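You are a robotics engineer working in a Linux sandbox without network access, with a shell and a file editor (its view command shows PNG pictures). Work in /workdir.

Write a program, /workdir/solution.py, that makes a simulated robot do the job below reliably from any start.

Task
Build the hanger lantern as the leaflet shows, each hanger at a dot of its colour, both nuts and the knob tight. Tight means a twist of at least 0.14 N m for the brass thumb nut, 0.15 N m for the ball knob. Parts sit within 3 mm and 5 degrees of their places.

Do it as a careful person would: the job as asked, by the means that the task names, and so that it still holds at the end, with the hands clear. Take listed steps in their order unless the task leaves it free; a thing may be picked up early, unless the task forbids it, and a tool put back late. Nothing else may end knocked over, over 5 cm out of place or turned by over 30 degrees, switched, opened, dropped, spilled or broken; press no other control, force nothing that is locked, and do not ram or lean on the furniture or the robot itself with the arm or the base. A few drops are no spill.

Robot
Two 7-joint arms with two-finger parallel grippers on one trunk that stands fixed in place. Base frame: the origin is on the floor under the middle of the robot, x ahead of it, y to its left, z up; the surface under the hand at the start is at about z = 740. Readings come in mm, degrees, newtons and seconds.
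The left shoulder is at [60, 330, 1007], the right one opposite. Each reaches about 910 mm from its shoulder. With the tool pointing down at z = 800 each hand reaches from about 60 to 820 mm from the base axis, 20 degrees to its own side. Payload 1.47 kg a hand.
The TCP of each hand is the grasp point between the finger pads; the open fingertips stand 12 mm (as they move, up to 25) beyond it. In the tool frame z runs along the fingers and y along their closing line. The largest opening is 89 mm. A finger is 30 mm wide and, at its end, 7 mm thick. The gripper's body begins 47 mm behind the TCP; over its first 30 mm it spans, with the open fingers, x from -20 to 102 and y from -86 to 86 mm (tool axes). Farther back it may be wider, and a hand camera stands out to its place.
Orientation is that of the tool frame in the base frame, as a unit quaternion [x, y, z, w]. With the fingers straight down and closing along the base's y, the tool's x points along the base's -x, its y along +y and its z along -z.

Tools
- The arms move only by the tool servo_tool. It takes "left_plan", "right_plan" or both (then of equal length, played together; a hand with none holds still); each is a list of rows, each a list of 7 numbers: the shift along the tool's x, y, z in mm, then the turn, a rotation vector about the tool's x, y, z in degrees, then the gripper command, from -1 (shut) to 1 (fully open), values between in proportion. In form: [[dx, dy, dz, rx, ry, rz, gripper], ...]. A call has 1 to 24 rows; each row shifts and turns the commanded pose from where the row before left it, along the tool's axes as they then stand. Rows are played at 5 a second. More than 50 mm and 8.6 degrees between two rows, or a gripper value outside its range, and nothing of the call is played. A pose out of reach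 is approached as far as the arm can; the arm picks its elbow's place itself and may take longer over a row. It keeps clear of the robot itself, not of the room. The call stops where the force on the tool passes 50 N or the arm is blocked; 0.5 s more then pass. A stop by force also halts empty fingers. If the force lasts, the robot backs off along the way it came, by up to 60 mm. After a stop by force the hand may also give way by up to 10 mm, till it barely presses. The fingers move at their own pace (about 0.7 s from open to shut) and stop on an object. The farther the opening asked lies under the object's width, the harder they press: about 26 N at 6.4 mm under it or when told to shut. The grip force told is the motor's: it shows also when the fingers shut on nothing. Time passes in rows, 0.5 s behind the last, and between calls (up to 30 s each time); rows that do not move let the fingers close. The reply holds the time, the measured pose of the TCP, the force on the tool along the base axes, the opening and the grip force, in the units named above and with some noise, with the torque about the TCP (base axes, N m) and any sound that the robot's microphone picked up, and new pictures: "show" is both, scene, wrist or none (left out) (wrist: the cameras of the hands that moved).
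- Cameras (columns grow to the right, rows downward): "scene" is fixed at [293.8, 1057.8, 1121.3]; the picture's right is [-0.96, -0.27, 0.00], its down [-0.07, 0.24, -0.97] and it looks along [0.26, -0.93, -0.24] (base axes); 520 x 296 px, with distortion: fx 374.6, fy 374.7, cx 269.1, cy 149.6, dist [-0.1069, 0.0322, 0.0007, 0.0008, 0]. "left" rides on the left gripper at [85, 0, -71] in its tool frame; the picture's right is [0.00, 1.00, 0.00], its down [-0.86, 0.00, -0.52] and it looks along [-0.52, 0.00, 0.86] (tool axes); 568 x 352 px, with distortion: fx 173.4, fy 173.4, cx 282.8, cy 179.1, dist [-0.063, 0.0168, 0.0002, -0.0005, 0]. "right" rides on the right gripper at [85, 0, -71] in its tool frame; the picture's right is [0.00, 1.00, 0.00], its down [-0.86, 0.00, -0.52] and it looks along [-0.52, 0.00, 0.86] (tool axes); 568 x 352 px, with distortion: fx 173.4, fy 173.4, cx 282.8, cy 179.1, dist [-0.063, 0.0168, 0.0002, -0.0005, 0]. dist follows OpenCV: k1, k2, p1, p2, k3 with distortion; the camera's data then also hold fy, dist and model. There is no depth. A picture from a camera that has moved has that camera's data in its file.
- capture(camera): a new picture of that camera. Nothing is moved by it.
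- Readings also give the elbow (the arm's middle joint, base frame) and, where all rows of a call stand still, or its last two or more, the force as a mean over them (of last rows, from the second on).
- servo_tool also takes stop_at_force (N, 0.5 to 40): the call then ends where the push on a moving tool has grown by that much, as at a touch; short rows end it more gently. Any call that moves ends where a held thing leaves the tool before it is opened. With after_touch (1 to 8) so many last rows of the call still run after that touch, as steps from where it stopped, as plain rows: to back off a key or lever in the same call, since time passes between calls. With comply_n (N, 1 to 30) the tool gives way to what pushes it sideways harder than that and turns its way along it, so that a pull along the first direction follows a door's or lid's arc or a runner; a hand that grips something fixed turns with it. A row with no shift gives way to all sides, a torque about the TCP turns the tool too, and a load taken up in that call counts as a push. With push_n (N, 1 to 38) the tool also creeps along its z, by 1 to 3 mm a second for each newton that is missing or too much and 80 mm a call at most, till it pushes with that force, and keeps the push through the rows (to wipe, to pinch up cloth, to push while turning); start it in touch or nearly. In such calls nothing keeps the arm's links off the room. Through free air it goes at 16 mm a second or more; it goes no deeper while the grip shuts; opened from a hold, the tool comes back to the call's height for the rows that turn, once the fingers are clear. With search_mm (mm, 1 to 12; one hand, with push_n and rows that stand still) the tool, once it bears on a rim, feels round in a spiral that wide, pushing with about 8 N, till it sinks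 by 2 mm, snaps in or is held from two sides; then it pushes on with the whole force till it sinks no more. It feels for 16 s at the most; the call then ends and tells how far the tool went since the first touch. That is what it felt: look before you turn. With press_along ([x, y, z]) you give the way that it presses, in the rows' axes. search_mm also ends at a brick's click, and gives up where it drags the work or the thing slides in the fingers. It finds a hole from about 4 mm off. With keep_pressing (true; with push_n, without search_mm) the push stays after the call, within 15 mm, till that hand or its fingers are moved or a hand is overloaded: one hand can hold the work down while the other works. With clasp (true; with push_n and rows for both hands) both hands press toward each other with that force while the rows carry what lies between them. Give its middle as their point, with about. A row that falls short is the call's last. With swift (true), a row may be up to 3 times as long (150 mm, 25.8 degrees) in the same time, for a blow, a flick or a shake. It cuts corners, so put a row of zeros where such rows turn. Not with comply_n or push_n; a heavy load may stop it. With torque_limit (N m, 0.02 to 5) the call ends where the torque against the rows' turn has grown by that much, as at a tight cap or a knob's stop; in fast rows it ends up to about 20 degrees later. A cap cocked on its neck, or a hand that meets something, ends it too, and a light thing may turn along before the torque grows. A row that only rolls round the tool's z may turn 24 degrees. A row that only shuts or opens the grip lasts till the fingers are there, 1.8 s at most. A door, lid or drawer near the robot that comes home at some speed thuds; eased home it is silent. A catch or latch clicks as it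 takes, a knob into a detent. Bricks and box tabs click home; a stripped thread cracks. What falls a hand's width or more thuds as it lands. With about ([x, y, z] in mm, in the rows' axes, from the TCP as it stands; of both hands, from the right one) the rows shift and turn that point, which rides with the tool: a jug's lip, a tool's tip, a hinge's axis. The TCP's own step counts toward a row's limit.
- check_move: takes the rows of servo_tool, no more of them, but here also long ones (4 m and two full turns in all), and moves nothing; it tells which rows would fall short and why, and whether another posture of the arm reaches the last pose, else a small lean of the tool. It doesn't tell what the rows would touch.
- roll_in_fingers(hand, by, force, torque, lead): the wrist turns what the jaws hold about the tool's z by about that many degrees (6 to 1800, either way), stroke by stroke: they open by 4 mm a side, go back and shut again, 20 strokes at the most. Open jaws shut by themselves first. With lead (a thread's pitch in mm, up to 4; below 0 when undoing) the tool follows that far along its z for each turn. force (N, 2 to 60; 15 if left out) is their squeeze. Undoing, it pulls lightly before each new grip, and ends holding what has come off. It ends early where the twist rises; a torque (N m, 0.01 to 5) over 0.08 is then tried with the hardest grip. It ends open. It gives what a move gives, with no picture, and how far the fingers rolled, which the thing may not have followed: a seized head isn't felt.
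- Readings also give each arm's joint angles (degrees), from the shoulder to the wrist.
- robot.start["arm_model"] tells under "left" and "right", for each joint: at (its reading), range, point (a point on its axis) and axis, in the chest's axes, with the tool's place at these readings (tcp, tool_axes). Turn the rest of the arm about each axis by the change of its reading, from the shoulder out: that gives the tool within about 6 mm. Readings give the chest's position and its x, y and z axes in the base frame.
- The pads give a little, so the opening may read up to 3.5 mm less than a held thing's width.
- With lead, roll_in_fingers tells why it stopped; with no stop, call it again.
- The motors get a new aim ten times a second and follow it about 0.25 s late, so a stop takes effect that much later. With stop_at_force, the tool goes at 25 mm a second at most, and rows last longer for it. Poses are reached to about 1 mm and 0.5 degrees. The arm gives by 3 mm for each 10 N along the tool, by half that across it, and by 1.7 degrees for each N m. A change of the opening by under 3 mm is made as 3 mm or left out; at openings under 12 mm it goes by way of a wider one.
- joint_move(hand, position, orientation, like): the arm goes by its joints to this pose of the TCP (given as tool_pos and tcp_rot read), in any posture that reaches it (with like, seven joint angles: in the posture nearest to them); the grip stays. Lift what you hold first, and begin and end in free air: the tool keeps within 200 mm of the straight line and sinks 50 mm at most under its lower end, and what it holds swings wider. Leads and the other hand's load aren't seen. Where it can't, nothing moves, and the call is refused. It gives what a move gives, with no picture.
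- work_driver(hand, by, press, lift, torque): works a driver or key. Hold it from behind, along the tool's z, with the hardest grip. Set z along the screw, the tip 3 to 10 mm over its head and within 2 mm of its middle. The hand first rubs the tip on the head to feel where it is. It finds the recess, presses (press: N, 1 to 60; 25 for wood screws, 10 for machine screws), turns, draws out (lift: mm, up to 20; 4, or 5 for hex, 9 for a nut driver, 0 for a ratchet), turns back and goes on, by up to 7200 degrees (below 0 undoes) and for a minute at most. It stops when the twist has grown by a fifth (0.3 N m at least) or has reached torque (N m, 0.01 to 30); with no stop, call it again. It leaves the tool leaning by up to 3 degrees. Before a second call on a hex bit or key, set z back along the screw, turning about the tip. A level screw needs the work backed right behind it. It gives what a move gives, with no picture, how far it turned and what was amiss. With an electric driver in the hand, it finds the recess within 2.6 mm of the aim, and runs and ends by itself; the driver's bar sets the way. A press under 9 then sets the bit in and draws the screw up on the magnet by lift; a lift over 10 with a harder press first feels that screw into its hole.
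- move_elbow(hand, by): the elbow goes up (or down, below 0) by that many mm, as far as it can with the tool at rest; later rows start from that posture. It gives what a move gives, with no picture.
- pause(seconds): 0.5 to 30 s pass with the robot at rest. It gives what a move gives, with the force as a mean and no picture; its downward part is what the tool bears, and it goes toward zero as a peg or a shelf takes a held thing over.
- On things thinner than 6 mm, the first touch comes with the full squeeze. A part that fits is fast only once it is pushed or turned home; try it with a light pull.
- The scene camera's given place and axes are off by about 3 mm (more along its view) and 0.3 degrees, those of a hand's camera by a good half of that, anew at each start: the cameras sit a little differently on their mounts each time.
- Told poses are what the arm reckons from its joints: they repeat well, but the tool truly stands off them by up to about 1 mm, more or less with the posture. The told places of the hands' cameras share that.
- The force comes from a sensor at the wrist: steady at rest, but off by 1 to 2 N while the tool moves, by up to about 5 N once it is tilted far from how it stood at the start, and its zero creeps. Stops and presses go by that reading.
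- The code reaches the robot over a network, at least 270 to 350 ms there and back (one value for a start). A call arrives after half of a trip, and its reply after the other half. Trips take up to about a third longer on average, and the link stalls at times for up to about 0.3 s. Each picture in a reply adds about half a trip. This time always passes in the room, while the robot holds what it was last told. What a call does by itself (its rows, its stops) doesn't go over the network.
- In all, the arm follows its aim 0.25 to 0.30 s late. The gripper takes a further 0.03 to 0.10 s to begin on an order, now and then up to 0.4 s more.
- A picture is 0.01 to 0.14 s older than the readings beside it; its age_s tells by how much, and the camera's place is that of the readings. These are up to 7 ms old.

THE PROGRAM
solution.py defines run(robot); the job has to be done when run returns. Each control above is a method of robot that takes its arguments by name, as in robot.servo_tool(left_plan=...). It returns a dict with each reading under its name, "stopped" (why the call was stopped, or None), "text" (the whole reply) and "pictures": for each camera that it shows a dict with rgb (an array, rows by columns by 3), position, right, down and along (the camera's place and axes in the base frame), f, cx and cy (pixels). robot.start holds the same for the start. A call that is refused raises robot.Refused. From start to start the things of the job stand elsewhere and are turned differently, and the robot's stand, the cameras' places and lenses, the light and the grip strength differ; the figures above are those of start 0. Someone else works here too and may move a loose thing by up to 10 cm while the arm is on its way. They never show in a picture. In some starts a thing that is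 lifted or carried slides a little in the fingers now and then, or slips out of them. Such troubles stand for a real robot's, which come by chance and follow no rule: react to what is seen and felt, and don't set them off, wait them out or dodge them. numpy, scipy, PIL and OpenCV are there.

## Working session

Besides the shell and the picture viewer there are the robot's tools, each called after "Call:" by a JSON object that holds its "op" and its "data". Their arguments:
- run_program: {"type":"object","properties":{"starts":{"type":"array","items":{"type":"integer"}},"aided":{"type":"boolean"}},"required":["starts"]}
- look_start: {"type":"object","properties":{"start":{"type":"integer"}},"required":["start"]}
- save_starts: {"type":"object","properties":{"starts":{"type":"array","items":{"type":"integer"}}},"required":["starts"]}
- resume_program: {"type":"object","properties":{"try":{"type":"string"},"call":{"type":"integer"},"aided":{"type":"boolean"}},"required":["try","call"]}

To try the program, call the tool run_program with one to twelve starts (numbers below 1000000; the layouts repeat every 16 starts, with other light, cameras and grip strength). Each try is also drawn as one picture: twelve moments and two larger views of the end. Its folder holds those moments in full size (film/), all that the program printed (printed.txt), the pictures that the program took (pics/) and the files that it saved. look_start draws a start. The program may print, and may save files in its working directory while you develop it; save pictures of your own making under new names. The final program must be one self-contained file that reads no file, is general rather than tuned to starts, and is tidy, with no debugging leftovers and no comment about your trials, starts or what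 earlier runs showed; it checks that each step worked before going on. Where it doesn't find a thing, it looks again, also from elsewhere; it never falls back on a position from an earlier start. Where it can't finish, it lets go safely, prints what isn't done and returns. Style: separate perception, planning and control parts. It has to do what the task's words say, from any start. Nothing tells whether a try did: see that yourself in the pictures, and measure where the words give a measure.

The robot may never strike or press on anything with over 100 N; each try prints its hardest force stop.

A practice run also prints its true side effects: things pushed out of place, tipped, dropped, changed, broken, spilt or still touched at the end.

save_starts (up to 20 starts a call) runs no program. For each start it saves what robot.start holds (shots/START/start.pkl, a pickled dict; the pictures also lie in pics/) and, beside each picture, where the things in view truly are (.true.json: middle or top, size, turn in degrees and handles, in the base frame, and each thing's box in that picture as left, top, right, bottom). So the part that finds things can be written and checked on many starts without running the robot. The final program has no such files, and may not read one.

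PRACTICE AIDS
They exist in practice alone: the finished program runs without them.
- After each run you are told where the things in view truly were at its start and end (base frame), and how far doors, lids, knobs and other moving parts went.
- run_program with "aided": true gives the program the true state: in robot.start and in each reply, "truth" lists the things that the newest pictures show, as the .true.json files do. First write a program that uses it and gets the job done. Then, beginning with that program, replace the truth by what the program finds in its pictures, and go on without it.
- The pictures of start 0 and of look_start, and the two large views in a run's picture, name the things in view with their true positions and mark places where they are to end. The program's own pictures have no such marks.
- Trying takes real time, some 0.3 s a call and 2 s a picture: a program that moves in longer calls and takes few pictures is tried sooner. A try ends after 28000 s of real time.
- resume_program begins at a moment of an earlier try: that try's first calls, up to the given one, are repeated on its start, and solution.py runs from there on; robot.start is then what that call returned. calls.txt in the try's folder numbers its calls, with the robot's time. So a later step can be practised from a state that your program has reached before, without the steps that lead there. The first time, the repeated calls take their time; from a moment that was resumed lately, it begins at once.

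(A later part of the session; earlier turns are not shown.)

```bash
cd /workdir && cat dev.py data.py t7.py exp/ctl.py b.sh sheet.py
```

```text
import glob,json,sys,time
for f in sorted(glob.glob('/workdir/src/*.py')): exec(compile(open(f).read(),f,'exec'))
from data import *
np.set_printoptions(precision=2,suppress=True,linewidth=200)
a=np.radians(31.16)
MOUNT=Pose(np.array([85.05,0,-70.3]),np.array([[0,1,0],[-np.cos(a),0,-np.sin(a)],[-np.sin(a),0,np.cos(a)]]).T)
def V(*a): return np.array(a,float)
def pic(f):
    f=f.replace('.png','');d=json.load(open(f+'.json'));d['rgb']=cv2.imread(f+'.png')[:,:,::-1].copy();return d
def view(f,gap,lens=Lens()): return View(pic(f),lens,MOUNT,gap)
def draw(items,out='v/a.png',size=480,cols=3,pad=10):
    "items: (view,[(shape,pose,others)])"
    ims=[]
    for v,things in items:
        uv=np.concatenate([v.project(p@visible(v,s,p,o)[:,0]) for s,p,o in things])
        if not len(uv): continue
        lo=np.maximum(uv.min(0)-pad,0).astype(int);hi=np.minimum(uv.max(0)+pad,v.rgb.shape[1::-1]).astype(int)
        k=size/max(hi-lo);im=cv2.resize(v.rgb[lo[1]:hi[1],lo[0]:hi[0],::-1].astype(np.uint8),None,fx=k,fy=k,interpolation=cv2.INTER_CUBIC)
        for p in np.clip(uv,-999,999): cv2.circle(im,tuple(((p-lo+.5)*k).astype(int)),1,(255,0,255),-1)
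        ims.append(cv2.copyMakeBorder(im,0,size+2-im.shape[0],0,size+2-im.shape[1],0))
    cols=min(cols,len(ims))
    while len(ims)%cols:ims.append(ims[0]*0)
    cv2.imwrite(out,np.vstack([np.hstack(ims[i:i+cols]) for i in range(0,len(ims),cols)]))
import pickle
def lens_of(s,i=0): return Lens(Pose(*pickle.load(open('/workdir/seat.pkl','rb'))[s,i]))
def survey_views(s): return [view(f,0,lens_of(s)) for f in lefts(s)[2:]]
def v0(run,n,gap,side='left'): return view(f'/workdir/runs/{run:03d}_start0/pics/{n:03d}_{side}',gap,lens_of(0,side=='right'))
def dimfit(make,D,cases,reaches=(3,2.5,2,1.5,1.5,1.2),sig=1.):
    "cases: [views,pose,doubt,others]"
    K=list(D);D=dict(D);xs=[np.zeros(6) for c in cases]
    for it,reach in enumerate(reaches):
        H=np.eye(len(K))/sig**2;b=np.zeros(len(K));back=[];rs=[]
        shapes=[make(D)]+[make({**D,k:D[k]+1e-4}) for k in K]
        for (vs,p0,doubt,oth),x in zip(cases,xs):
            doubt=np.array(doubt,float);p=nudged(p0,x*doubt);R=[];W=[];A=[];G=[]
            for v in vs:
                eye=p.inv@v.pose.p;m=shapes[0].outline(eye);k=v.unhidden(carried(m,p),oth)
                if not k.any(): continue
                f,n,w=v.snap(carried(m[k],p),reach);res=lambda q,pts:((v.project(q@pts)-f)*n).sum(1)
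                r=res(p,m[k,0]);R.append(r);W.append(w/(1+(r/(.2*reach))**2)/.4**2)
                A.append(np.array([(res(nudged(p0,(x+1e-4*e)*doubt),m[k,0])-r)/1e-4 for e in np.eye(6)]).T)
                g=[]
                for s in shapes[1:]:
                    mm=s.outline(eye);g.append((res(p,mm[k,0])-r)/1e-4 if len(mm)==len(m) else 0*r)
                G.append(np.array(g).T)
            r,w,A,G=map(np.concatenate,(R,W,A,G));G[np.abs(G)>50]=0
            N=np.linalg.inv(A.T@(A*w[:,None])+np.eye(6));AG=A.T@(G*w[:,None]);ar=A.T@(w*r)+x
            H+=G.T@(G*w[:,None])-AG.T@N@AG;b+=G.T@(w*r)-AG.T@N@ar;back.append((N,AG,ar));rs.append(np.median(np.abs(r[w>1])))
        dd=-np.linalg.solve(H,b)*(it>0)
        xs=[x-N@(ar+AG@dd) for x,(N,AG,ar) in zip(xs,back)];D={k:D[k]+e for k,e in zip(K,dd)}
    print({k:(round(float(v),2),round(float(s),2)) for (k,v),s in zip(D.items(),np.sqrt(np.diag(np.linalg.inv(H))))},'res',np.round(np.median(rs),2))
    return make(D),[nudged(c[1],x*np.array(c[2])) for c,x in zip(cases,xs)]
def true_poses(s,name):
    return [upright(V(*t['centre'][:2],t['foot_top_z'][0]),t['yaw']) for t in truth(s) if name in t['name'] and t['tilt']<3]
import glob,json
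STARTS=(1,2,4,5,6,7,8,10,11,13,14,15)
def truth(s):
    T={}
    for f in glob.glob(f'/workdir/shots/{s}/pics/*.true.json'):
        for t in json.load(open(f))['things']: T[(t['name'],tuple(t['centre']))]=t
    return list(T.values())
def lefts(s): return sorted(glob.glob(f'/workdir/runs/012_start{s}/pics/*_left.png'))
def rights(s): return sorted(glob.glob(f'/workdir/runs/012_start{s}/pics/*_right.png'))
def base(s):
    h=[t['centre'] for t in truth(s) if 'hanger' in t['name']]
    return min(c[0] for c in h)+114,max(c[1] for c in h)+224
from dev import *
out=[]
for s in eval(sys.argv[1]):
    vs=survey_views(s);t=time.time();line=''
    (sc,B),=search(vs[3:],BASE_LOOK,V(590,50,749),(180,180));line+=f'base {sc:.2f} {B.p-V(*base(s),749)} {B.yaw:.1f} {time.time()-t:.1f}s';oth=[x.at(B) for x in BASE.solids+JIG+RAILS]
    for name,look,n in (('sleeve',SLEEVE_LOOK,1),('candle',CANDLE_LOOK,1),('lid',LID_LOOK,1),('disc',DISC_LOOK,1),('knob',KNOB_LOOK,1),('nut',NUT_LOOK,2),('bead',BEAD_LOOK,2)):
        t=time.time();f=search(vs,look,V(*base(s),749.5)+[-10,250,0],(250,320),n+1,oth);line+=f' ;{name}'
        T=[np.array(x['centre']) for x in truth(s) if name in x['name']]
        for i,(sc,p) in enumerate(f):
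            c=p@V(0,0,{'sleeve':67.5,'candle':50,'lid':17,'disc':33,'knob':16,'nut':6,'bead':8}[name])
            e=min((c-x for x in T),key=np.linalg.norm) if T else c-B.p
            line+=f' {sc:.2f}'+(f'{e.round(0)}' if np.linalg.norm(e)>2 and name!='knob' and (i<n or name=='bead') else '')+(f' tilt {p.tilt:.0f} az {azimuth_of(p.R[:,2]):.0f}' if p.tilt>2 else '')
            if name=='bead' and (i==2 or sc<.45): out+=[(v,[(BEAD,p,oth)]) for v in vs if len(visible(v,BEAD,p,oth))>3][:4]
            if i<n: oth=oth+[x.at(p) for x in look.shape.solids]
        if name=='disc': line+=f" yaw {wrap(with_holes(vs,f[0][1]).yaw+90-[x['yaw'] for x in truth(s) if 'disc' in x['name']][0],180):.1f}"
    print(s,line)
draw(out,size=180,cols=10,pad=14)

import pickle
np.set_printoptions(precision=1,suppress=True,linewidth=200)
def tipz(gap): return 12+np.sqrt(55**2-(gap/2-9)**2)-42.04
class H:
    def __init__(s,robot,side,start=None,gap=None):
        s.robot,s.side=robot,side
        s.kin=Kinematics(robot.start if 'arm_model' in robot.start else pickle.load(open('/workdir/shots/0/start.pkl','rb')),side)
        s.take(robot.start);s.aim=s.pose;s.g=1. if gap is None else gap/44.5-1
    def take(s,r):
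        s.r=r;k=s.side+'_'
        s.pose=Pose(np.array(r[k+'tool_pos']),Rotation.from_quat(r[k+'tcp_rot']).as_matrix())
        s.F=np.array(r[k+'force']);s.T=np.array(r[k+'torque']);s.gap=r[k+'finger_gap'];s.q=np.array(r[k+'joint angles'])
        return r
    def log(s,tag):
        ex=[l for l in s.r['text'].split('\n') if not l.startswith(('t:','left_','right_','chest','left joints','right joints'))]
        print(s.side[0],tag,'p',s.pose.p,'err',s.pose.p-s.aim.p,rotvec(s.pose.R@s.aim.R.T),'F',s.F,'T',s.T.tolist(),'gap',s.gap,'q',s.q.round().astype(int).tolist(),'t',s.r['t'],*[e[:200] for e in ex])
    def rows(s,poses):
        out=[];a=s.aim
        for b in poses:
            d=a.inv@b;out.append([float(v) for v in [*d.p,*rotvec(d.R),s.g]]);a=b
        return out
    def play(s,poses,tag='go',**kw):
        while poses:
            now,poses=poses[:24],poses[24:]
            k=dict(kw)
            if poses:k.pop('show',None)
            a=s.aim
            r=s.take(s.robot.servo_tool(**{s.side+'_plan':s.rows(now)},**k));s.aim=now[-1]
            if 'out of reach' in r['text']: s.log(tag);raise Trouble('reach')
            if r['stopped'] or 'push_n' in k or 'comply_n' in k:
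                d=now[-1].p-a.p
                if 'line' in r['text'] and np.linalg.norm(rotvec(a.R.T@now[-1].R))<.01: s.aim=Pose(a.p+unit(d)*(unit(d)@(s.pose.p-a.p)),a.R)
                else: s.aim=s.pose
                if r['stopped']:break
        s.log(tag);return r
    def go(s,to,step=30,turn=8,settle=0,**kw):
        if not isinstance(to,Pose): to=s.aim+np.array(to,float)
        n=int(max(1,np.ceil(np.linalg.norm(to.p-s.aim.p)/step),np.ceil(np.linalg.norm(rotvec(s.aim.R.T@to.R))/turn)))
        return s.play([s.aim.toward(to,(i+1)/n) for i in range(n)]+[to]*settle,**kw)
    def touch(s,d,f=2,step=2,**kw): return s.go(d,step=step,stop_at_force=f,tag='touch',**kw)
    def grip(s,gap,n=1,**kw):
        s.g=gap/44.5-1;return s.play([s.aim]*n,tag='grip',**kw)
    def still(s,n=2,**kw): return s.play([s.aim]*n,tag='still',**kw)
    def jm(s,to,q=None):
        if q is None:
            qs,ok=s.kin.postures(to.p,to.R);room=s.kin.room(qs)
            sc=np.where(ok,np.minimum(room,25)-.02*np.abs(qs-s.q).sum(1),-999);q=qs[sc.argmax()]
            if not ok.any(): raise Trouble('ik')
        s.take(s.robot.joint_move(hand=s.side,position=to.p.tolist(),orientation=Rotation.from_matrix(to.R).as_quat().tolist(),like=q.tolist()))
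        s.aim=to;s.log('jm')
    def look(s): return s.robot.capture(camera=s.side)
def tell(r,*names):
    for t in r.get('truth',[]):
        if any(n in t['name'] for n in names): print('    truth',t['name'],t['centre'],t['yaw'],t['tilt'],t['foot_top_z'])
def V(*a): return np.array(a,float)
def P(p,az,tilt): return Pose(np.array(p,float),lean(az,tilt))
#!/bin/bash
cd /workdir; cat src/10_geometry.py src/40_kin.py exp/ctl.py exp/$1.py > solution.py; python -c "import ast;ast.parse(open('solution.py').read())"
import sys,cv2,numpy as np,os
def sheet(fs,out,cols=3,k=1,crop=None):
    ims=[]
    for f in fs:
        im=cv2.imread(f)
        if crop: im=im[crop[1]:crop[3],crop[0]:crop[2]]
        im=cv2.resize(im,None,fx=k,fy=k,interpolation=cv2.INTER_CUBIC)
        cv2.putText(im,os.path.basename(f)[:-4],(3,14),0,.5,(255,0,255),1)
        ims.append(im)
    h=max(i.shape[0] for i in ims);w=max(i.shape[1] for i in ims)
    ims=[cv2.copyMakeBorder(i,0,h-i.shape[0],0,w-i.shape[1],0) for i in ims]
    while len(ims)%cols: ims.append(ims[0]*0)
    cv2.imwrite(out,np.vstack([np.hstack(ims[i:i+cols]) for i in range(0,len(ims),cols)]))
if __name__=='__main__':
    sheet(sys.argv[4:],sys.argv[1],int(sys.argv[2]),float(sys.argv[3]))
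```

```bash
cd /workdir && for i in 1 2 3 4 5 6 7; do echo "=== e$i"; cat exp/e$i.py; done; ls runs; ls runs/012 runs/012/pics | head -50
```

```text
=== e1
B=V(567.3,4.3,0)
def run(robot):
    L=H(robot,'left');R=H(robot,'right')
    R.jm(P([380,-230,1120],20,0))
    L.jm(P([450,150,1100],-30,10))
    # candle
    az=0;C=V(425,74,822);t=45
    g=P(C-10*heading(az),az,t)
    L.jm(g-50*g.R[:,2]+60*Z);L.grip(62);L.go(g-50*g.R[:,2],show='wrist');L.go(g,step=15,settle=1,show='wrist');L.grip(0)
    tell(L.go(60*Z,step=15,show='both'),'candle')
    g=P(B+[-10,0,865],0,t)
    L.jm(g-70*X+15*Z);L.go(g-70*X,show='wrist');tell(L.go(g,step=15,settle=2,show='both'),'candle')
    tell(L.touch(-35*Z,show='both'),'candle')
    L.grip(51);tell(L.go(-70*X,step=15,show='both'),'candle')
    # sleeve
    az=22;t=78;S=V(667,210,865);d=8*np.sin(np.radians(t))+15*np.cos(np.radians(t))+8.5
    g=P(S-d*heading(az),az,t)
    L.go(V(-20,0,60));L.jm(P([480,200,1000],20,60));L.jm(g-70*heading(az)+70*Z);L.grip(72);L.go(g-60*heading(az),show='wrist');L.go(g,step=15,settle=1,show='wrist');L.grip(0)
    tell(L.go(130*Z,step=20,show='both'),'sleeve');L.jm(P([490,150,1000],10,t))
    g=P(B+[-d,0,1000],0,t)
    L.jm(g-70*X);tell(L.still(1,show='both'),'sleeve');tell(L.go(g,step=15,settle=2,show='both'),'sleeve')
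    L.touch(-95*Z,step=5);tell(L.still(1,show='both'),'sleeve')
    tell(L.touch(-30*Z,show='both'),'sleeve')
    L.grip(63);tell(L.go(-70*X,step=15,show='both'),'sleeve','candle')
    L.go(V(-20,0,120))
    L.jm(P([480,120,1080],-25,10))
    # beads
    for b,py in (((405,138),-46),((381,244),46)):
        t=0;az=-25
        g=P([*b,749+2+25],az,t)
        L.jm(g+80*Z);L.grip(35);L.go(g+30*Z,show='wrist');L.go(g,step=10,settle=1,show='wrist');L.grip(0)
        tell(L.go(100*Z,show='wrist'),'bead')
        g=P(B+[0,py,989+27+10],az,t)
        L.go(V(0,0,160));L.jm(g);tell(L.still(2,show='both'),'bead')
        tell(L.touch(-50*Z,show='both'),'bead')
        L.grip(30);tell(L.go(60*Z,step=15,show='both'),'bead')
        L.jm(P([450,150,1050],-25,0))
=== e2
B=V(567.5,4.5,0)
def run(robot):
    L=H(robot,'left',gap=30);R=H(robot,'right')
    g=P([434,399,793],50,0)
    L.jm(g+110*Z);L.grip(37);L.go(g+60*Z,show='wrist');L.go(g,step=15,settle=1,show='wrist');L.grip(0)
    tell(L.go(100*Z,show='wrist'),'disc');L.go(V(0,-50,150))
    g=P(B+[0,0,1040],-22,0)
    L.jm(g+10*Z);tell(L.go(g,settle=2,show='both'),'disc')
    tell(L.touch(-45*Z,show='both'),'disc')
    L.grip(33);tell(L.go(60*Z,step=15,show='both'),'disc')
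    L.jm(P([450,150,1050],-25,0))
    az=0
    g=P([506,222,749+1.5+25],az,0)
    L.jm(g+80*Z);L.grip(35);L.go(g+30*Z,show='wrist');L.go(g,step=10,settle=1,show='wrist');L.grip(0)
    tell(L.go(100*Z,show='wrist'),'nut')
    g=P(B+[0,46,991+27+10],90,0)
    L.go(V(0,0,170));L.jm(g+15*Z);tell(L.go(g,settle=2,show='both'),'nut')
    tell(L.touch(-30*Z,step=1,show='both'),'nut')
    for i in range(3):
        r=L.take(robot.roll_in_fingers(hand='left',by=360,force=15,torque=0.07,lead=1.0));L.aim=L.pose;L.g=L.gap/44.5-1;L.log('roll')
        tell(L.look(),'nut')
=== e3
import time
B=V(567.5,4.5,0)
def run(robot):
    L=H(robot,'left',gap=30);R=H(robot,'right')
    c=V(567.6,51.0,0)
    L.go(V(0,0,40));z=984+27
    L.jm(P(c+(z+40)*Z,140,0));L.go(P(c+z*Z,140,0),settle=1)
    def rows(deg,dz,gap,n): return [[0,0,dz/n,0,0,deg/n,gap/44.5-1]]*n
    t0=time.time()
    for i in range(20):
        plan=rows(0,0,14,1)+rows(120,1/3,14,5)+rows(0,0,14,1)+rows(0,0,26,1)+rows(-120,0,26,5)
        r=L.take(robot.servo_tool(left_plan=plan,torque_limit=0.11));L.aim=L.aim-Z/3;L.log('stroke')
        if r['stopped']: tell(L.look(),'nut','base');break
    print('real',time.time()-t0)
    L.aim=L.pose;L.g=-1
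    L.still(3)
    L.go(L.aim.turned(rot(Z,8),L.aim.p),settle=2,tag='back')
    for i in range(24):
        L.go(L.aim.turned(rot(Z,-3),L.aim.p),settle=3,tag='tight')
        if abs(L.T[2])>.3:break
    tell(L.look(),'nut','base')
    L.grip(30);tell(L.go(50*Z,show='both'),'nut','base','disc')
=== e4
import json,time
def run(robot):
    t0=time.time();print(time.ctime())
    L=H(robot,'left');R=H(robot,'right')
    tr=robot.start['truth'];h=[t['centre'] for t in tr if 'hanger' in t['name']]
    B=V(min(c[0] for c in h)+114,max(c[1] for c in h)+224,0)
    def cam(c,az,t=30):
        Rr=lean(az,t);return Pose(B+np.array(c,float)-Rr@[85,0,-71],Rr)
    R.jm(P([380,-230,1120],20,0));R.grip(0,show='wrist')
    L.jm(P([430,150,1100],-30,10));L.grip(45,show='wrist');L.g=-1
    for c in ([-170,190,1060],[-170,350,1060],[10,350,1060],[10,190,1060]):
        L.jm(cam(c,0));L.still(1,show='wrist')
    L.jm(P([400,330,1100],0,10))
    for c in ([-190,-300,1170],[-50,-260,1170]):
        R.jm(cam(c,0));R.still(1,show='wrist')
    R.grip(28,show='wrist')
    print(time.ctime(),time.time()-t0)
=== e5
import sys
B=V(567.5,4.5,0)
def run(robot):
    sys.stdout=open('log.txt','w',buffering=1)
    L=H(robot,'left',gap=30);R=H(robot,'right')
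    L.go(V(0,0,50));L.jm(P([430,300,1100],0,10))
    Rr=lean(90,20);G=Pose(V(0,0,234)-25*Rr[:,2],Rr)
    h=upright([414.5,-220,751.5])
    R.grip(36);R.jm(h@G+70*Z);R.go(h@G+35*Z,settle=1,show='wrist');tell(R.go(h@G,step=12,settle=2,show='wrist'),'base','disc')
    tell(R.grip(0,show='wrist'),'yellow')
    tell(R.go(36*Z,step=9,settle=1,show='wrist'),'yellow')
    R.go(upright([414.5,-135,787])@G);R.go(upright([560,-125,787])@G,settle=1,show='wrist')
    az=-67.5
    def at(r,t,z): return upright(B+r*heading(az)+t*heading(az+90)+z*Z,az)@G
    R.go(at(110,0,787),settle=1,show='wrist')
    R.go(at(90,0,783),settle=2,show='both')
    tell(R.go(at(67.7,0,783),step=6,settle=2,show='wrist',stop_at_force=3),'yellow','base','disc')
    for r,t in ((0,0),(0,1),(0,-1),(0,2),(0,-2),(0,3),(0,-3),(1.5,0),(-1,0),(3,0)):
        print('--- offset',r,t)
        R.go(at(67.7+r,t,783),step=10,settle=1)
        x=R.touch(-35*Z,f=4,step=3,show='wrist');print('   foot z',(R.pose@G.inv).p[2])
        tell(x,'base')
        R.go(Pose(V(*R.aim.p[:2],at(0,0,783).p[2]),R.aim.R),step=10)
=== e6
import sys
B=V(567.5,4.5,0)
def rows(deg,dz,gap,n): return [[0,0,dz/n,0,0,deg/n,gap/44.5-1]]*n
def tighten(L,top,name,n=22,step=6):
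    L.g=-1;L.still(3)
    for i in range(n):
        L.go(L.aim.turned(rot(Z,-step),L.aim.p),settle=3,tag='tight')
        if abs(L.T[2])>top:break
    tell(L.look(),name,'base')
def run(robot):
    sys.stdout=open('log.txt','w',buffering=1)
    L=H(robot,'left',gap=30);R=H(robot,'right')
    c=V(567.6,51.0,0)
    L.go(V(0,0,40));z=984+27
    L.jm(P(c+(z+40)*Z,140,0));L.go(P(c+z*Z,140,0),settle=1)
    for i in range(12):
        plan=rows(0,0,14,1)+rows(120,1/3,14,5)+rows(0,0,14,1)+rows(0,0,26,1)+rows(-120,0,26,5)
        r=L.take(robot.servo_tool(left_plan=plan));L.aim=L.aim-Z/3
    tell(L.look(),'nut')
    for i in range(5):
        L.grip(0);L.still(3)
        done=False
        for k in range(6):
            L.go(L.aim.turned(rot(Z,-20),L.aim.p)-Z*20/360,turn=24,settle=3,tag='turn')
            if abs(L.T[2])>.45: done=True;break
        tell(L.look(),'nut','base')
        L.grip(26)
        if done:break
        L.go(L.aim.turned(rot(Z,120),L.aim.p),turn=24)
    tell(L.go(60*Z,show='wrist'),'nut','base','disc')
    L.jm(P([430,300,1100],0,10))
    # turn lantern
    g=P(B+[0,0,1009],0,10)
    R.grip(36);R.jm(g+70*Z);R.go(g+45*Z,settle=1,show='wrist');R.go(g,step=15,settle=1);R.grip(0)
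    R.still(3)
    R.go(g.turned(rot(Z,45),B),settle=0);tell(R.go(g.turned(rot(Z,90),B),settle=3,show='wrist'),'base','disc')
    tell(R.go(g,settle=3,show='wrist'),'base','disc')
    R.grip(36);tell(R.go(60*Z,show='wrist'),'base','disc');R.jm(P([380,-230,1120],20,0))
    # lid
    g=P([642,353,791.5],0,0)
    L.grip(45);L.jm(g+110*Z);L.go(g+50*Z,settle=1,show='wrist');L.go(g,step=15,settle=1,show='wrist');L.grip(0)
    tell(L.go(100*Z,show='wrist'),'lid');L.go(V(-40,-50,190))
    g=P(B+[0,0.5,1037+42.5+6],-25,0)
    L.jm(g+10*Z);tell(L.go(g,settle=2,show='both'),'lid','disc')
    tell(L.touch(-70*Z,step=4,f=3,show='both'),'lid')
    L.grip(42);tell(L.go(40*Z,step=15,show='both'),'lid','base')
    L.jm(P([500,250,1080],-10,0))
    g=P([585,178,786],0,0)
    L.jm(g+150*Z);L.grip(38);L.go(g+35*Z,settle=1,show='wrist');L.go(g,step=12,settle=1,show='wrist');L.grip(0)
    tell(L.go(100*Z,show='wrist'),'knob');L.go(V(-20,60,200))
    g=P(B+[0,0.5,1037+37+6],100,0)
    L.jm(g+10*Z);tell(L.go(g,settle=2,show='both'),'knob','lid')
    tell(L.touch(-25*Z,step=1,show='both'),'knob')
    for i in range(24):
        L.grip(0)
        for k in range(2):
            L.go(L.aim.turned(rot(Z,-120),L.aim.p)-Z/3,turn=24,settle=3,tag='turn',torque_limit=.13)
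            if L.r['stopped']:break
        if i%2==0: tell(L.look(),'knob','base')
        if L.r['stopped'] or abs(L.T[2])>.1: break
        L.grip(31)
        for k in range(2): L.go(L.aim.turned(rot(Z,120),L.aim.p),turn=24,tag='back')
    tighten(L,.45,'knob',n=10,step=10)
    L.grip(40);tell(L.go(40*Z,show='both'),'knob','base','lid')
=== e7
import sys
B=V(567.5,4.5,0)
def rows(deg,dz,gap,n): return [[0,0,dz/n,0,0,deg/n,gap/44.5-1]]*n
def nut(L):
    for t in L.look().get('truth',[]):
        if ('nut' in t['name'] and t['centre'][2]>900) or 'base' in t['name']: print('   ',t['name'],t['centre'],t['yaw'],t['tilt'])
def run(robot):
    sys.stdout=open('log.txt','w',buffering=1)
    L=H(robot,'left',gap=30);R=H(robot,'right')
    c=V(567.8,51.2,0)
    L.go(V(0,0,40));z=1010.8
    L.jm(P(c+(z+40)*Z,140,0));L.go(P(c+z*Z,140,0),settle=1)
    for i in range(13):
        plan=rows(0,0,14,1)+rows(120,1/3,14,5)+rows(0,0,14,1)+rows(0,0,26,1)+rows(-120,0,26,5)
        r=L.take(robot.servo_tool(left_plan=plan));L.aim=L.aim-Z/3
    L.log('seat');nut(L)
    for i in range(2):
        r=L.take(robot.roll_in_fingers(hand='left',by=240,force=60,torque=0.3));L.aim=L.pose;L.g=L.gap/44.5-1;L.log('roll');nut(L)
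    L.go(P(c+1006.6*Z,140,0),turn=8,settle=1)
    for i in range(4):
        plan=rows(0,0,0,1)+rows(120,0,0,5)+rows(0,0,0,1)+rows(0,0,26,1)+rows(-120,0,26,5)
        r=L.take(robot.servo_tool(left_plan=plan));L.log('fast');nut(L)
    L.grip(0);L.still(2);print('finger force',L.r['left_finger_force'])
    out=[]
    for i in range(18):
        L.aim=L.aim.turned(rot(Z,-3),L.aim.p)
        L.take(robot.servo_tool(left_plan=rows(3,0,0,1)+rows(0,0,0,2)));out.append((L.T[2].item(),L.gap))
    print(out);nut(L)
    out=[]
    for i in range(6):
        L.take(robot.pause(seconds=.5));out.append(L.T[2].item())
    print(out,L.r['text'])
    L.grip(30);L.go(50*Z)
    # pin spanner
    L.grip(78);tz=tipz(78)
    g=P(B+(981.5+tz)*Z,0+62,0)
    L.jm(g+55*Z);L.go(g+35*Z,settle=1,show='wrist');nut(L);L.go(g,step=12,settle=1,show='wrist',stop_at_force=4)
    for a in (20,35,50,80,110):
        L.go(g.turned(rot(Z,-a),B),turn=12,settle=2,tag=f'span{a}');nut(L)
    L.go(45*Z,show='wrist');nut(L)
002_start1
003_start0
004_start0
005_start0
006_start0
007_start0
008_start0
009_start0
010_start0
011_start0
012_start1
012_start10
012_start11
012_start13
012_start14
012_start15
012_start2
012_start4
012_start5
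012_start6
012_start7
012_start8
013_start0
014_start0
015_start0ls: cannot access 'runs/012': No such file or directory
ls: cannot access 'runs/012/pics': No such file or directory
```

View /workdir/start0/pics/000_scene.png

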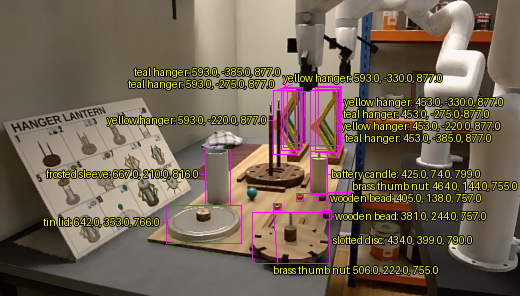

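```bash
cd /workdir && ls runs/013_start0/pics | grep png | tr '\n' ' '; echo; ls runs/012_start1/pics | grep png | tr '\n' ' '; echo; ls runs/014_start0/pics | grep png | tr '\n' ' '; echo; cat runs/013_start0/log.txt | cut -c1-220 | head -40; python sheet.py v/a.png 2 1.5 runs/012_start1/pics/*_right.png
```

```text
119_left.png 124_right.png 125_right.png 126_right.png 128_right.png 130_right.png 131_right.png 132_right.png 132_scene.png 133_right.png 135_right.png 138_right.png 142_right.png 145_right.png 148_right.png 152_right.png 155_right.png 158_right.png 162_right.png 165_right.png 
000_left.png 000_right.png 000_scene.png 002_right.png 005_left.png 008_left.png 012_left.png 014_left.png 017_left.png 021_right.png 023_right.png 024_right.png 
119_left.png 138_left.png 148_left.png 160_left.png 172_left.png 184_left.png 195_left.png 199_left.png 203_right.png 208_right.png 210_right.png 212_right.png 216_left.png 217_left.png 219_left.png 223_left.png 223_scene.png 224_left.png 224_scene.png 226_left.png 226_scene.png 230_left.png 231_left.png 233_left.png 236_left.png 236_scene.png 241_left.png 255_left.png 269_left.png 283_left.png 296_left.png 309_left.png 322_left.png 324_left.png 324_scene.png 
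l go p [ 566.5   50.9 1063.9] err [-0.7  0.1  0. ] [0. 0. 0.] F [-0.4 -0.3 -0.3] T [0.07, -0.08, 0.01] gap 29.6 q [13, 21, 21, 75, -7, 84, -57] t 251.6
l jm p [ 430.1  300.6 1100.2] err [0.1 0.6 0.2] [-0.1 -0.2 -0. ] F [-0.6 -0.3 -0.2] T [0.07, -0.11, 0.01] gap 29.6 q [5, -29, 0, 125, -1, 74, 5] t 253.9
r grip p [ 380.1 -230.3 1120. ] err [ 0.  -0.1  0. ] [0. 0. 0.] F [-0.2  0.3  0.2] T [-0.05, -0.03, -0.01] gap 36.0 q [18, -27, 0, 117, 0, 89, -3] t 255.3
r jm p [ 414.6 -228.4 1079.3] err [0.1 0.2 0.3] [-0.1  0.  -0.2] F [-0.2 -0.1  0.8] T [-0.01, -0.04, -0.01] gap 36.0 q [5, -24, -1, 124, 20, 79, -90] t 258.2
r go p [ 414.9 -228.4 1043.5] err [ 0.4  0.2 -0.5] [-0.  -0.  -0.3] F [-0.1 -0.4  0.8] T [0.02, -0.01, -0.01] gap 36.0 q [5, -24, -1, 130, 20, 74, -91] t 259.6
r go p [ 414.4 -228.8 1008.7] err [-0.1 -0.2 -0.3] [-0.  -0.  -0.3] F [-0.3 -0.3  0.4] T [0.03, -0.05, -0.02] gap 36.0 q [5, -23, -1, 135, 21, 68, -93] t 261.6
    truth slotted disc [568.0, 6.0, 1004.0] -90.0 0 [971.0, 1037.0]
r grip p [ 414.3 -228.8 1008.7] err [-0.2 -0.2 -0.3] [-0.1  0.  -0.1] F [-0.2  0.   0.8] T [-0.04, -0.03, -0.01] gap 15.9 q [5, -23, -1, 135, 21, 68, -93] t 263.1
    truth yellow hanger [451.0, -220.0, 878.0] 0.0 0 [752.0, 1003.0]
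    truth yellow hanger [453.0, -330.0, 877.0] 0.0 1 [751.0, 1003.0]
    truth yellow hanger [593.0, -220.0, 877.0] 0.0 1 [751.0, 1003.0]
    truth yellow hanger [593.0, -330.0, 877.0] 0.0 1 [751.0, 1003.0]
r go p [ 414.6 -228.5 1045.1] err [0.1 0.1 0.1] [-0.1  0.  -0.1] F [-0.4 -0.6  0.1] T [0.05, -0.04, -0.02] gap 15.9 q [5, -24, -1, 130, 20, 74, -91] t 265.1
    truth yellow hanger [452.0, -220.0, 914.0] 0.0 0 [789.0, 1039.0]
    truth yellow hanger [453.0, -330.0, 877.0] 0.0 1 [751.0, 1003.0]
    truth yellow hanger [593.0, -220.0, 877.0] 0.0 1 [751.0, 1003.0]
    truth yellow hanger [593.0, -330.0, 877.0] 0.0 1 [751.0, 1003.0]
r go p [ 414.  -143.1 1044.4] err [-0.5  0.5 -0.1] [-0.1 -0.   0.1] F [-0.1 -0.6 -0.3] T [0.08, -0.01, -0.01] gap 15.9 q [10, -21, 7, 128, 23, 69, -81] t 266.7
r go p [ 560.1 -133.5 1044.1] err [ 0.1  0.1 -0.4] [-0.1  0.  -0.1] F [-0.3 -0.3  0.1] T [0.02, -0.03, -0.02] gap 15.9 q [9, 7, 5, 99, 20, 70, -82] t 268.7
r go p [ 602.1 -100.6 1044.6] err [ 0.4 -0.2  0.1] [ 0.2 -0.2 -0.1] F [ 0.5 -1.3 -0.3] T [0.18, 0.08, 0.07] gap 15.9 q [17, 6, 6, 104, -1, 50, 1] t 271.9
r go p [ 594.   -82.2 1040.7] err [-0.  -0.3  0.2] [ 0.1 -0.   0. ] F [ 0.4 -0.7  0.2] T [0.1, 0.08, 0.04] gap 15.9 q [19, 6, 7, 104, -2, 50, 4] t 273.4
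r go p [ 585.9  -61.2 1041.3] err [0.4 0.1 0.8] [ 0.1 -0.   0. ] F [ 0.3 -1.4 -0.1] T [0.19, 0.06, 0.06] gap 15.9 q [20, 7, 8, 103, -3, 50, 7] t 275.9
    truth slotted disc [568.0, 6.0, 1004.0] -90.0 0 [971.0, 1037.0]
    truth yellow hanger [608.0, -92.0, 910.0] -68.0 0 [785.0, 1035.0]
    truth yellow hanger [453.0, -330.0, 877.0] 0.0 1 [751.0, 1003.0]
    truth yellow hanger [593.0, -220.0, 877.0] 0.0 1 [751.0, 1003.0]
    truth yellow hanger [593.0, -330.0, 877.0] 0.0 1 [751.0, 1003.0]
    truth lantern base [568.0, 6.0, 870.0] -91.0 0 [749.0, 991.0]
--- offset 0 0
r go p [ 585.9  -61.3 1041.2] err [0.4 0.  0.7] [ 0.1 -0.   0. ] F [ 0.3 -1.4 -0.1] T [0.19, 0.06, 0.06] gap 15.9 q [20, 7, 8, 103, -3, 50, 7] t 277.3
r touch p [ 585.8  -61.3 1009.3] err [ 0.3  0.  -0. ] [ 0.3 -0.   0. ] F [ 0.1 -1.2  1.4] T [0.17, 0.08, 0.06] gap 15.9 q [20, 8, 8, 107, -4, 45, 7] t 280.9 stopped in row 12 (right hand): the force on the tool changed b
   foot z 751.8282901392049
    truth lantern base [568.0, 6.0, 870.0] -91.0 0 [749.0, 991.0]
r go p [ 585.4  -60.8 1040.2] err [-0.1  0.5 -0.3] [ 0.3 -0.   0. ] F [ 0.4 -1.  -0.1] T [0.15, 0.08, 0.06] gap 15.9 q [20, 7, 8, 104, -3, 50, 7] t 282.7
--- offset 0 1
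r go p [ 586.3  -60.5 1039.9] err [-0.1  0.4 -0.6] [ 0.1 -0.   0. ] F [ 0.7 -1.2 -0.2] T [0.17, 0.13, 0.06] gap 15.9 q [20, 7, 8, 103, -4, 50, 7] t 284.0
r touch p [ 586.5  -60.5 1009.3] err [ 0.1  0.4 -0. ] [ 0.3 -0.   0. ] F [ 0.7 -1.   1.1] T [0.16, 0.13, 0.07] gap 15.9 q [20, 8, 8, 107, -4, 45, 7] t 287.9 stopped in row 12 (right hand): the force on the tool changed b
   foot z 751.8282901392049
    truth lantern base [568.0, 6.0, 870.0] -91.0 0 [749.0, 991.0]
r go p [ 586.8  -60.8 1040.5] err [0.4 0.1 0. ] [ 0.3 -0.   0. ] F [ 0.7 -0.6 -0.1] T [0.09, 0.12, 0.03] gap 15.9 q [20, 7, 8, 103, -3, 50, 7] t 289.7
```

```bash
cd /workdir && python sheet.py v/b.png 3 1.1 runs/013_start0/pics/{124,125,128,130,131,132,133,135}_right.png runs/013_start0/pics/132_scene.png
```

```text
(no output)
```

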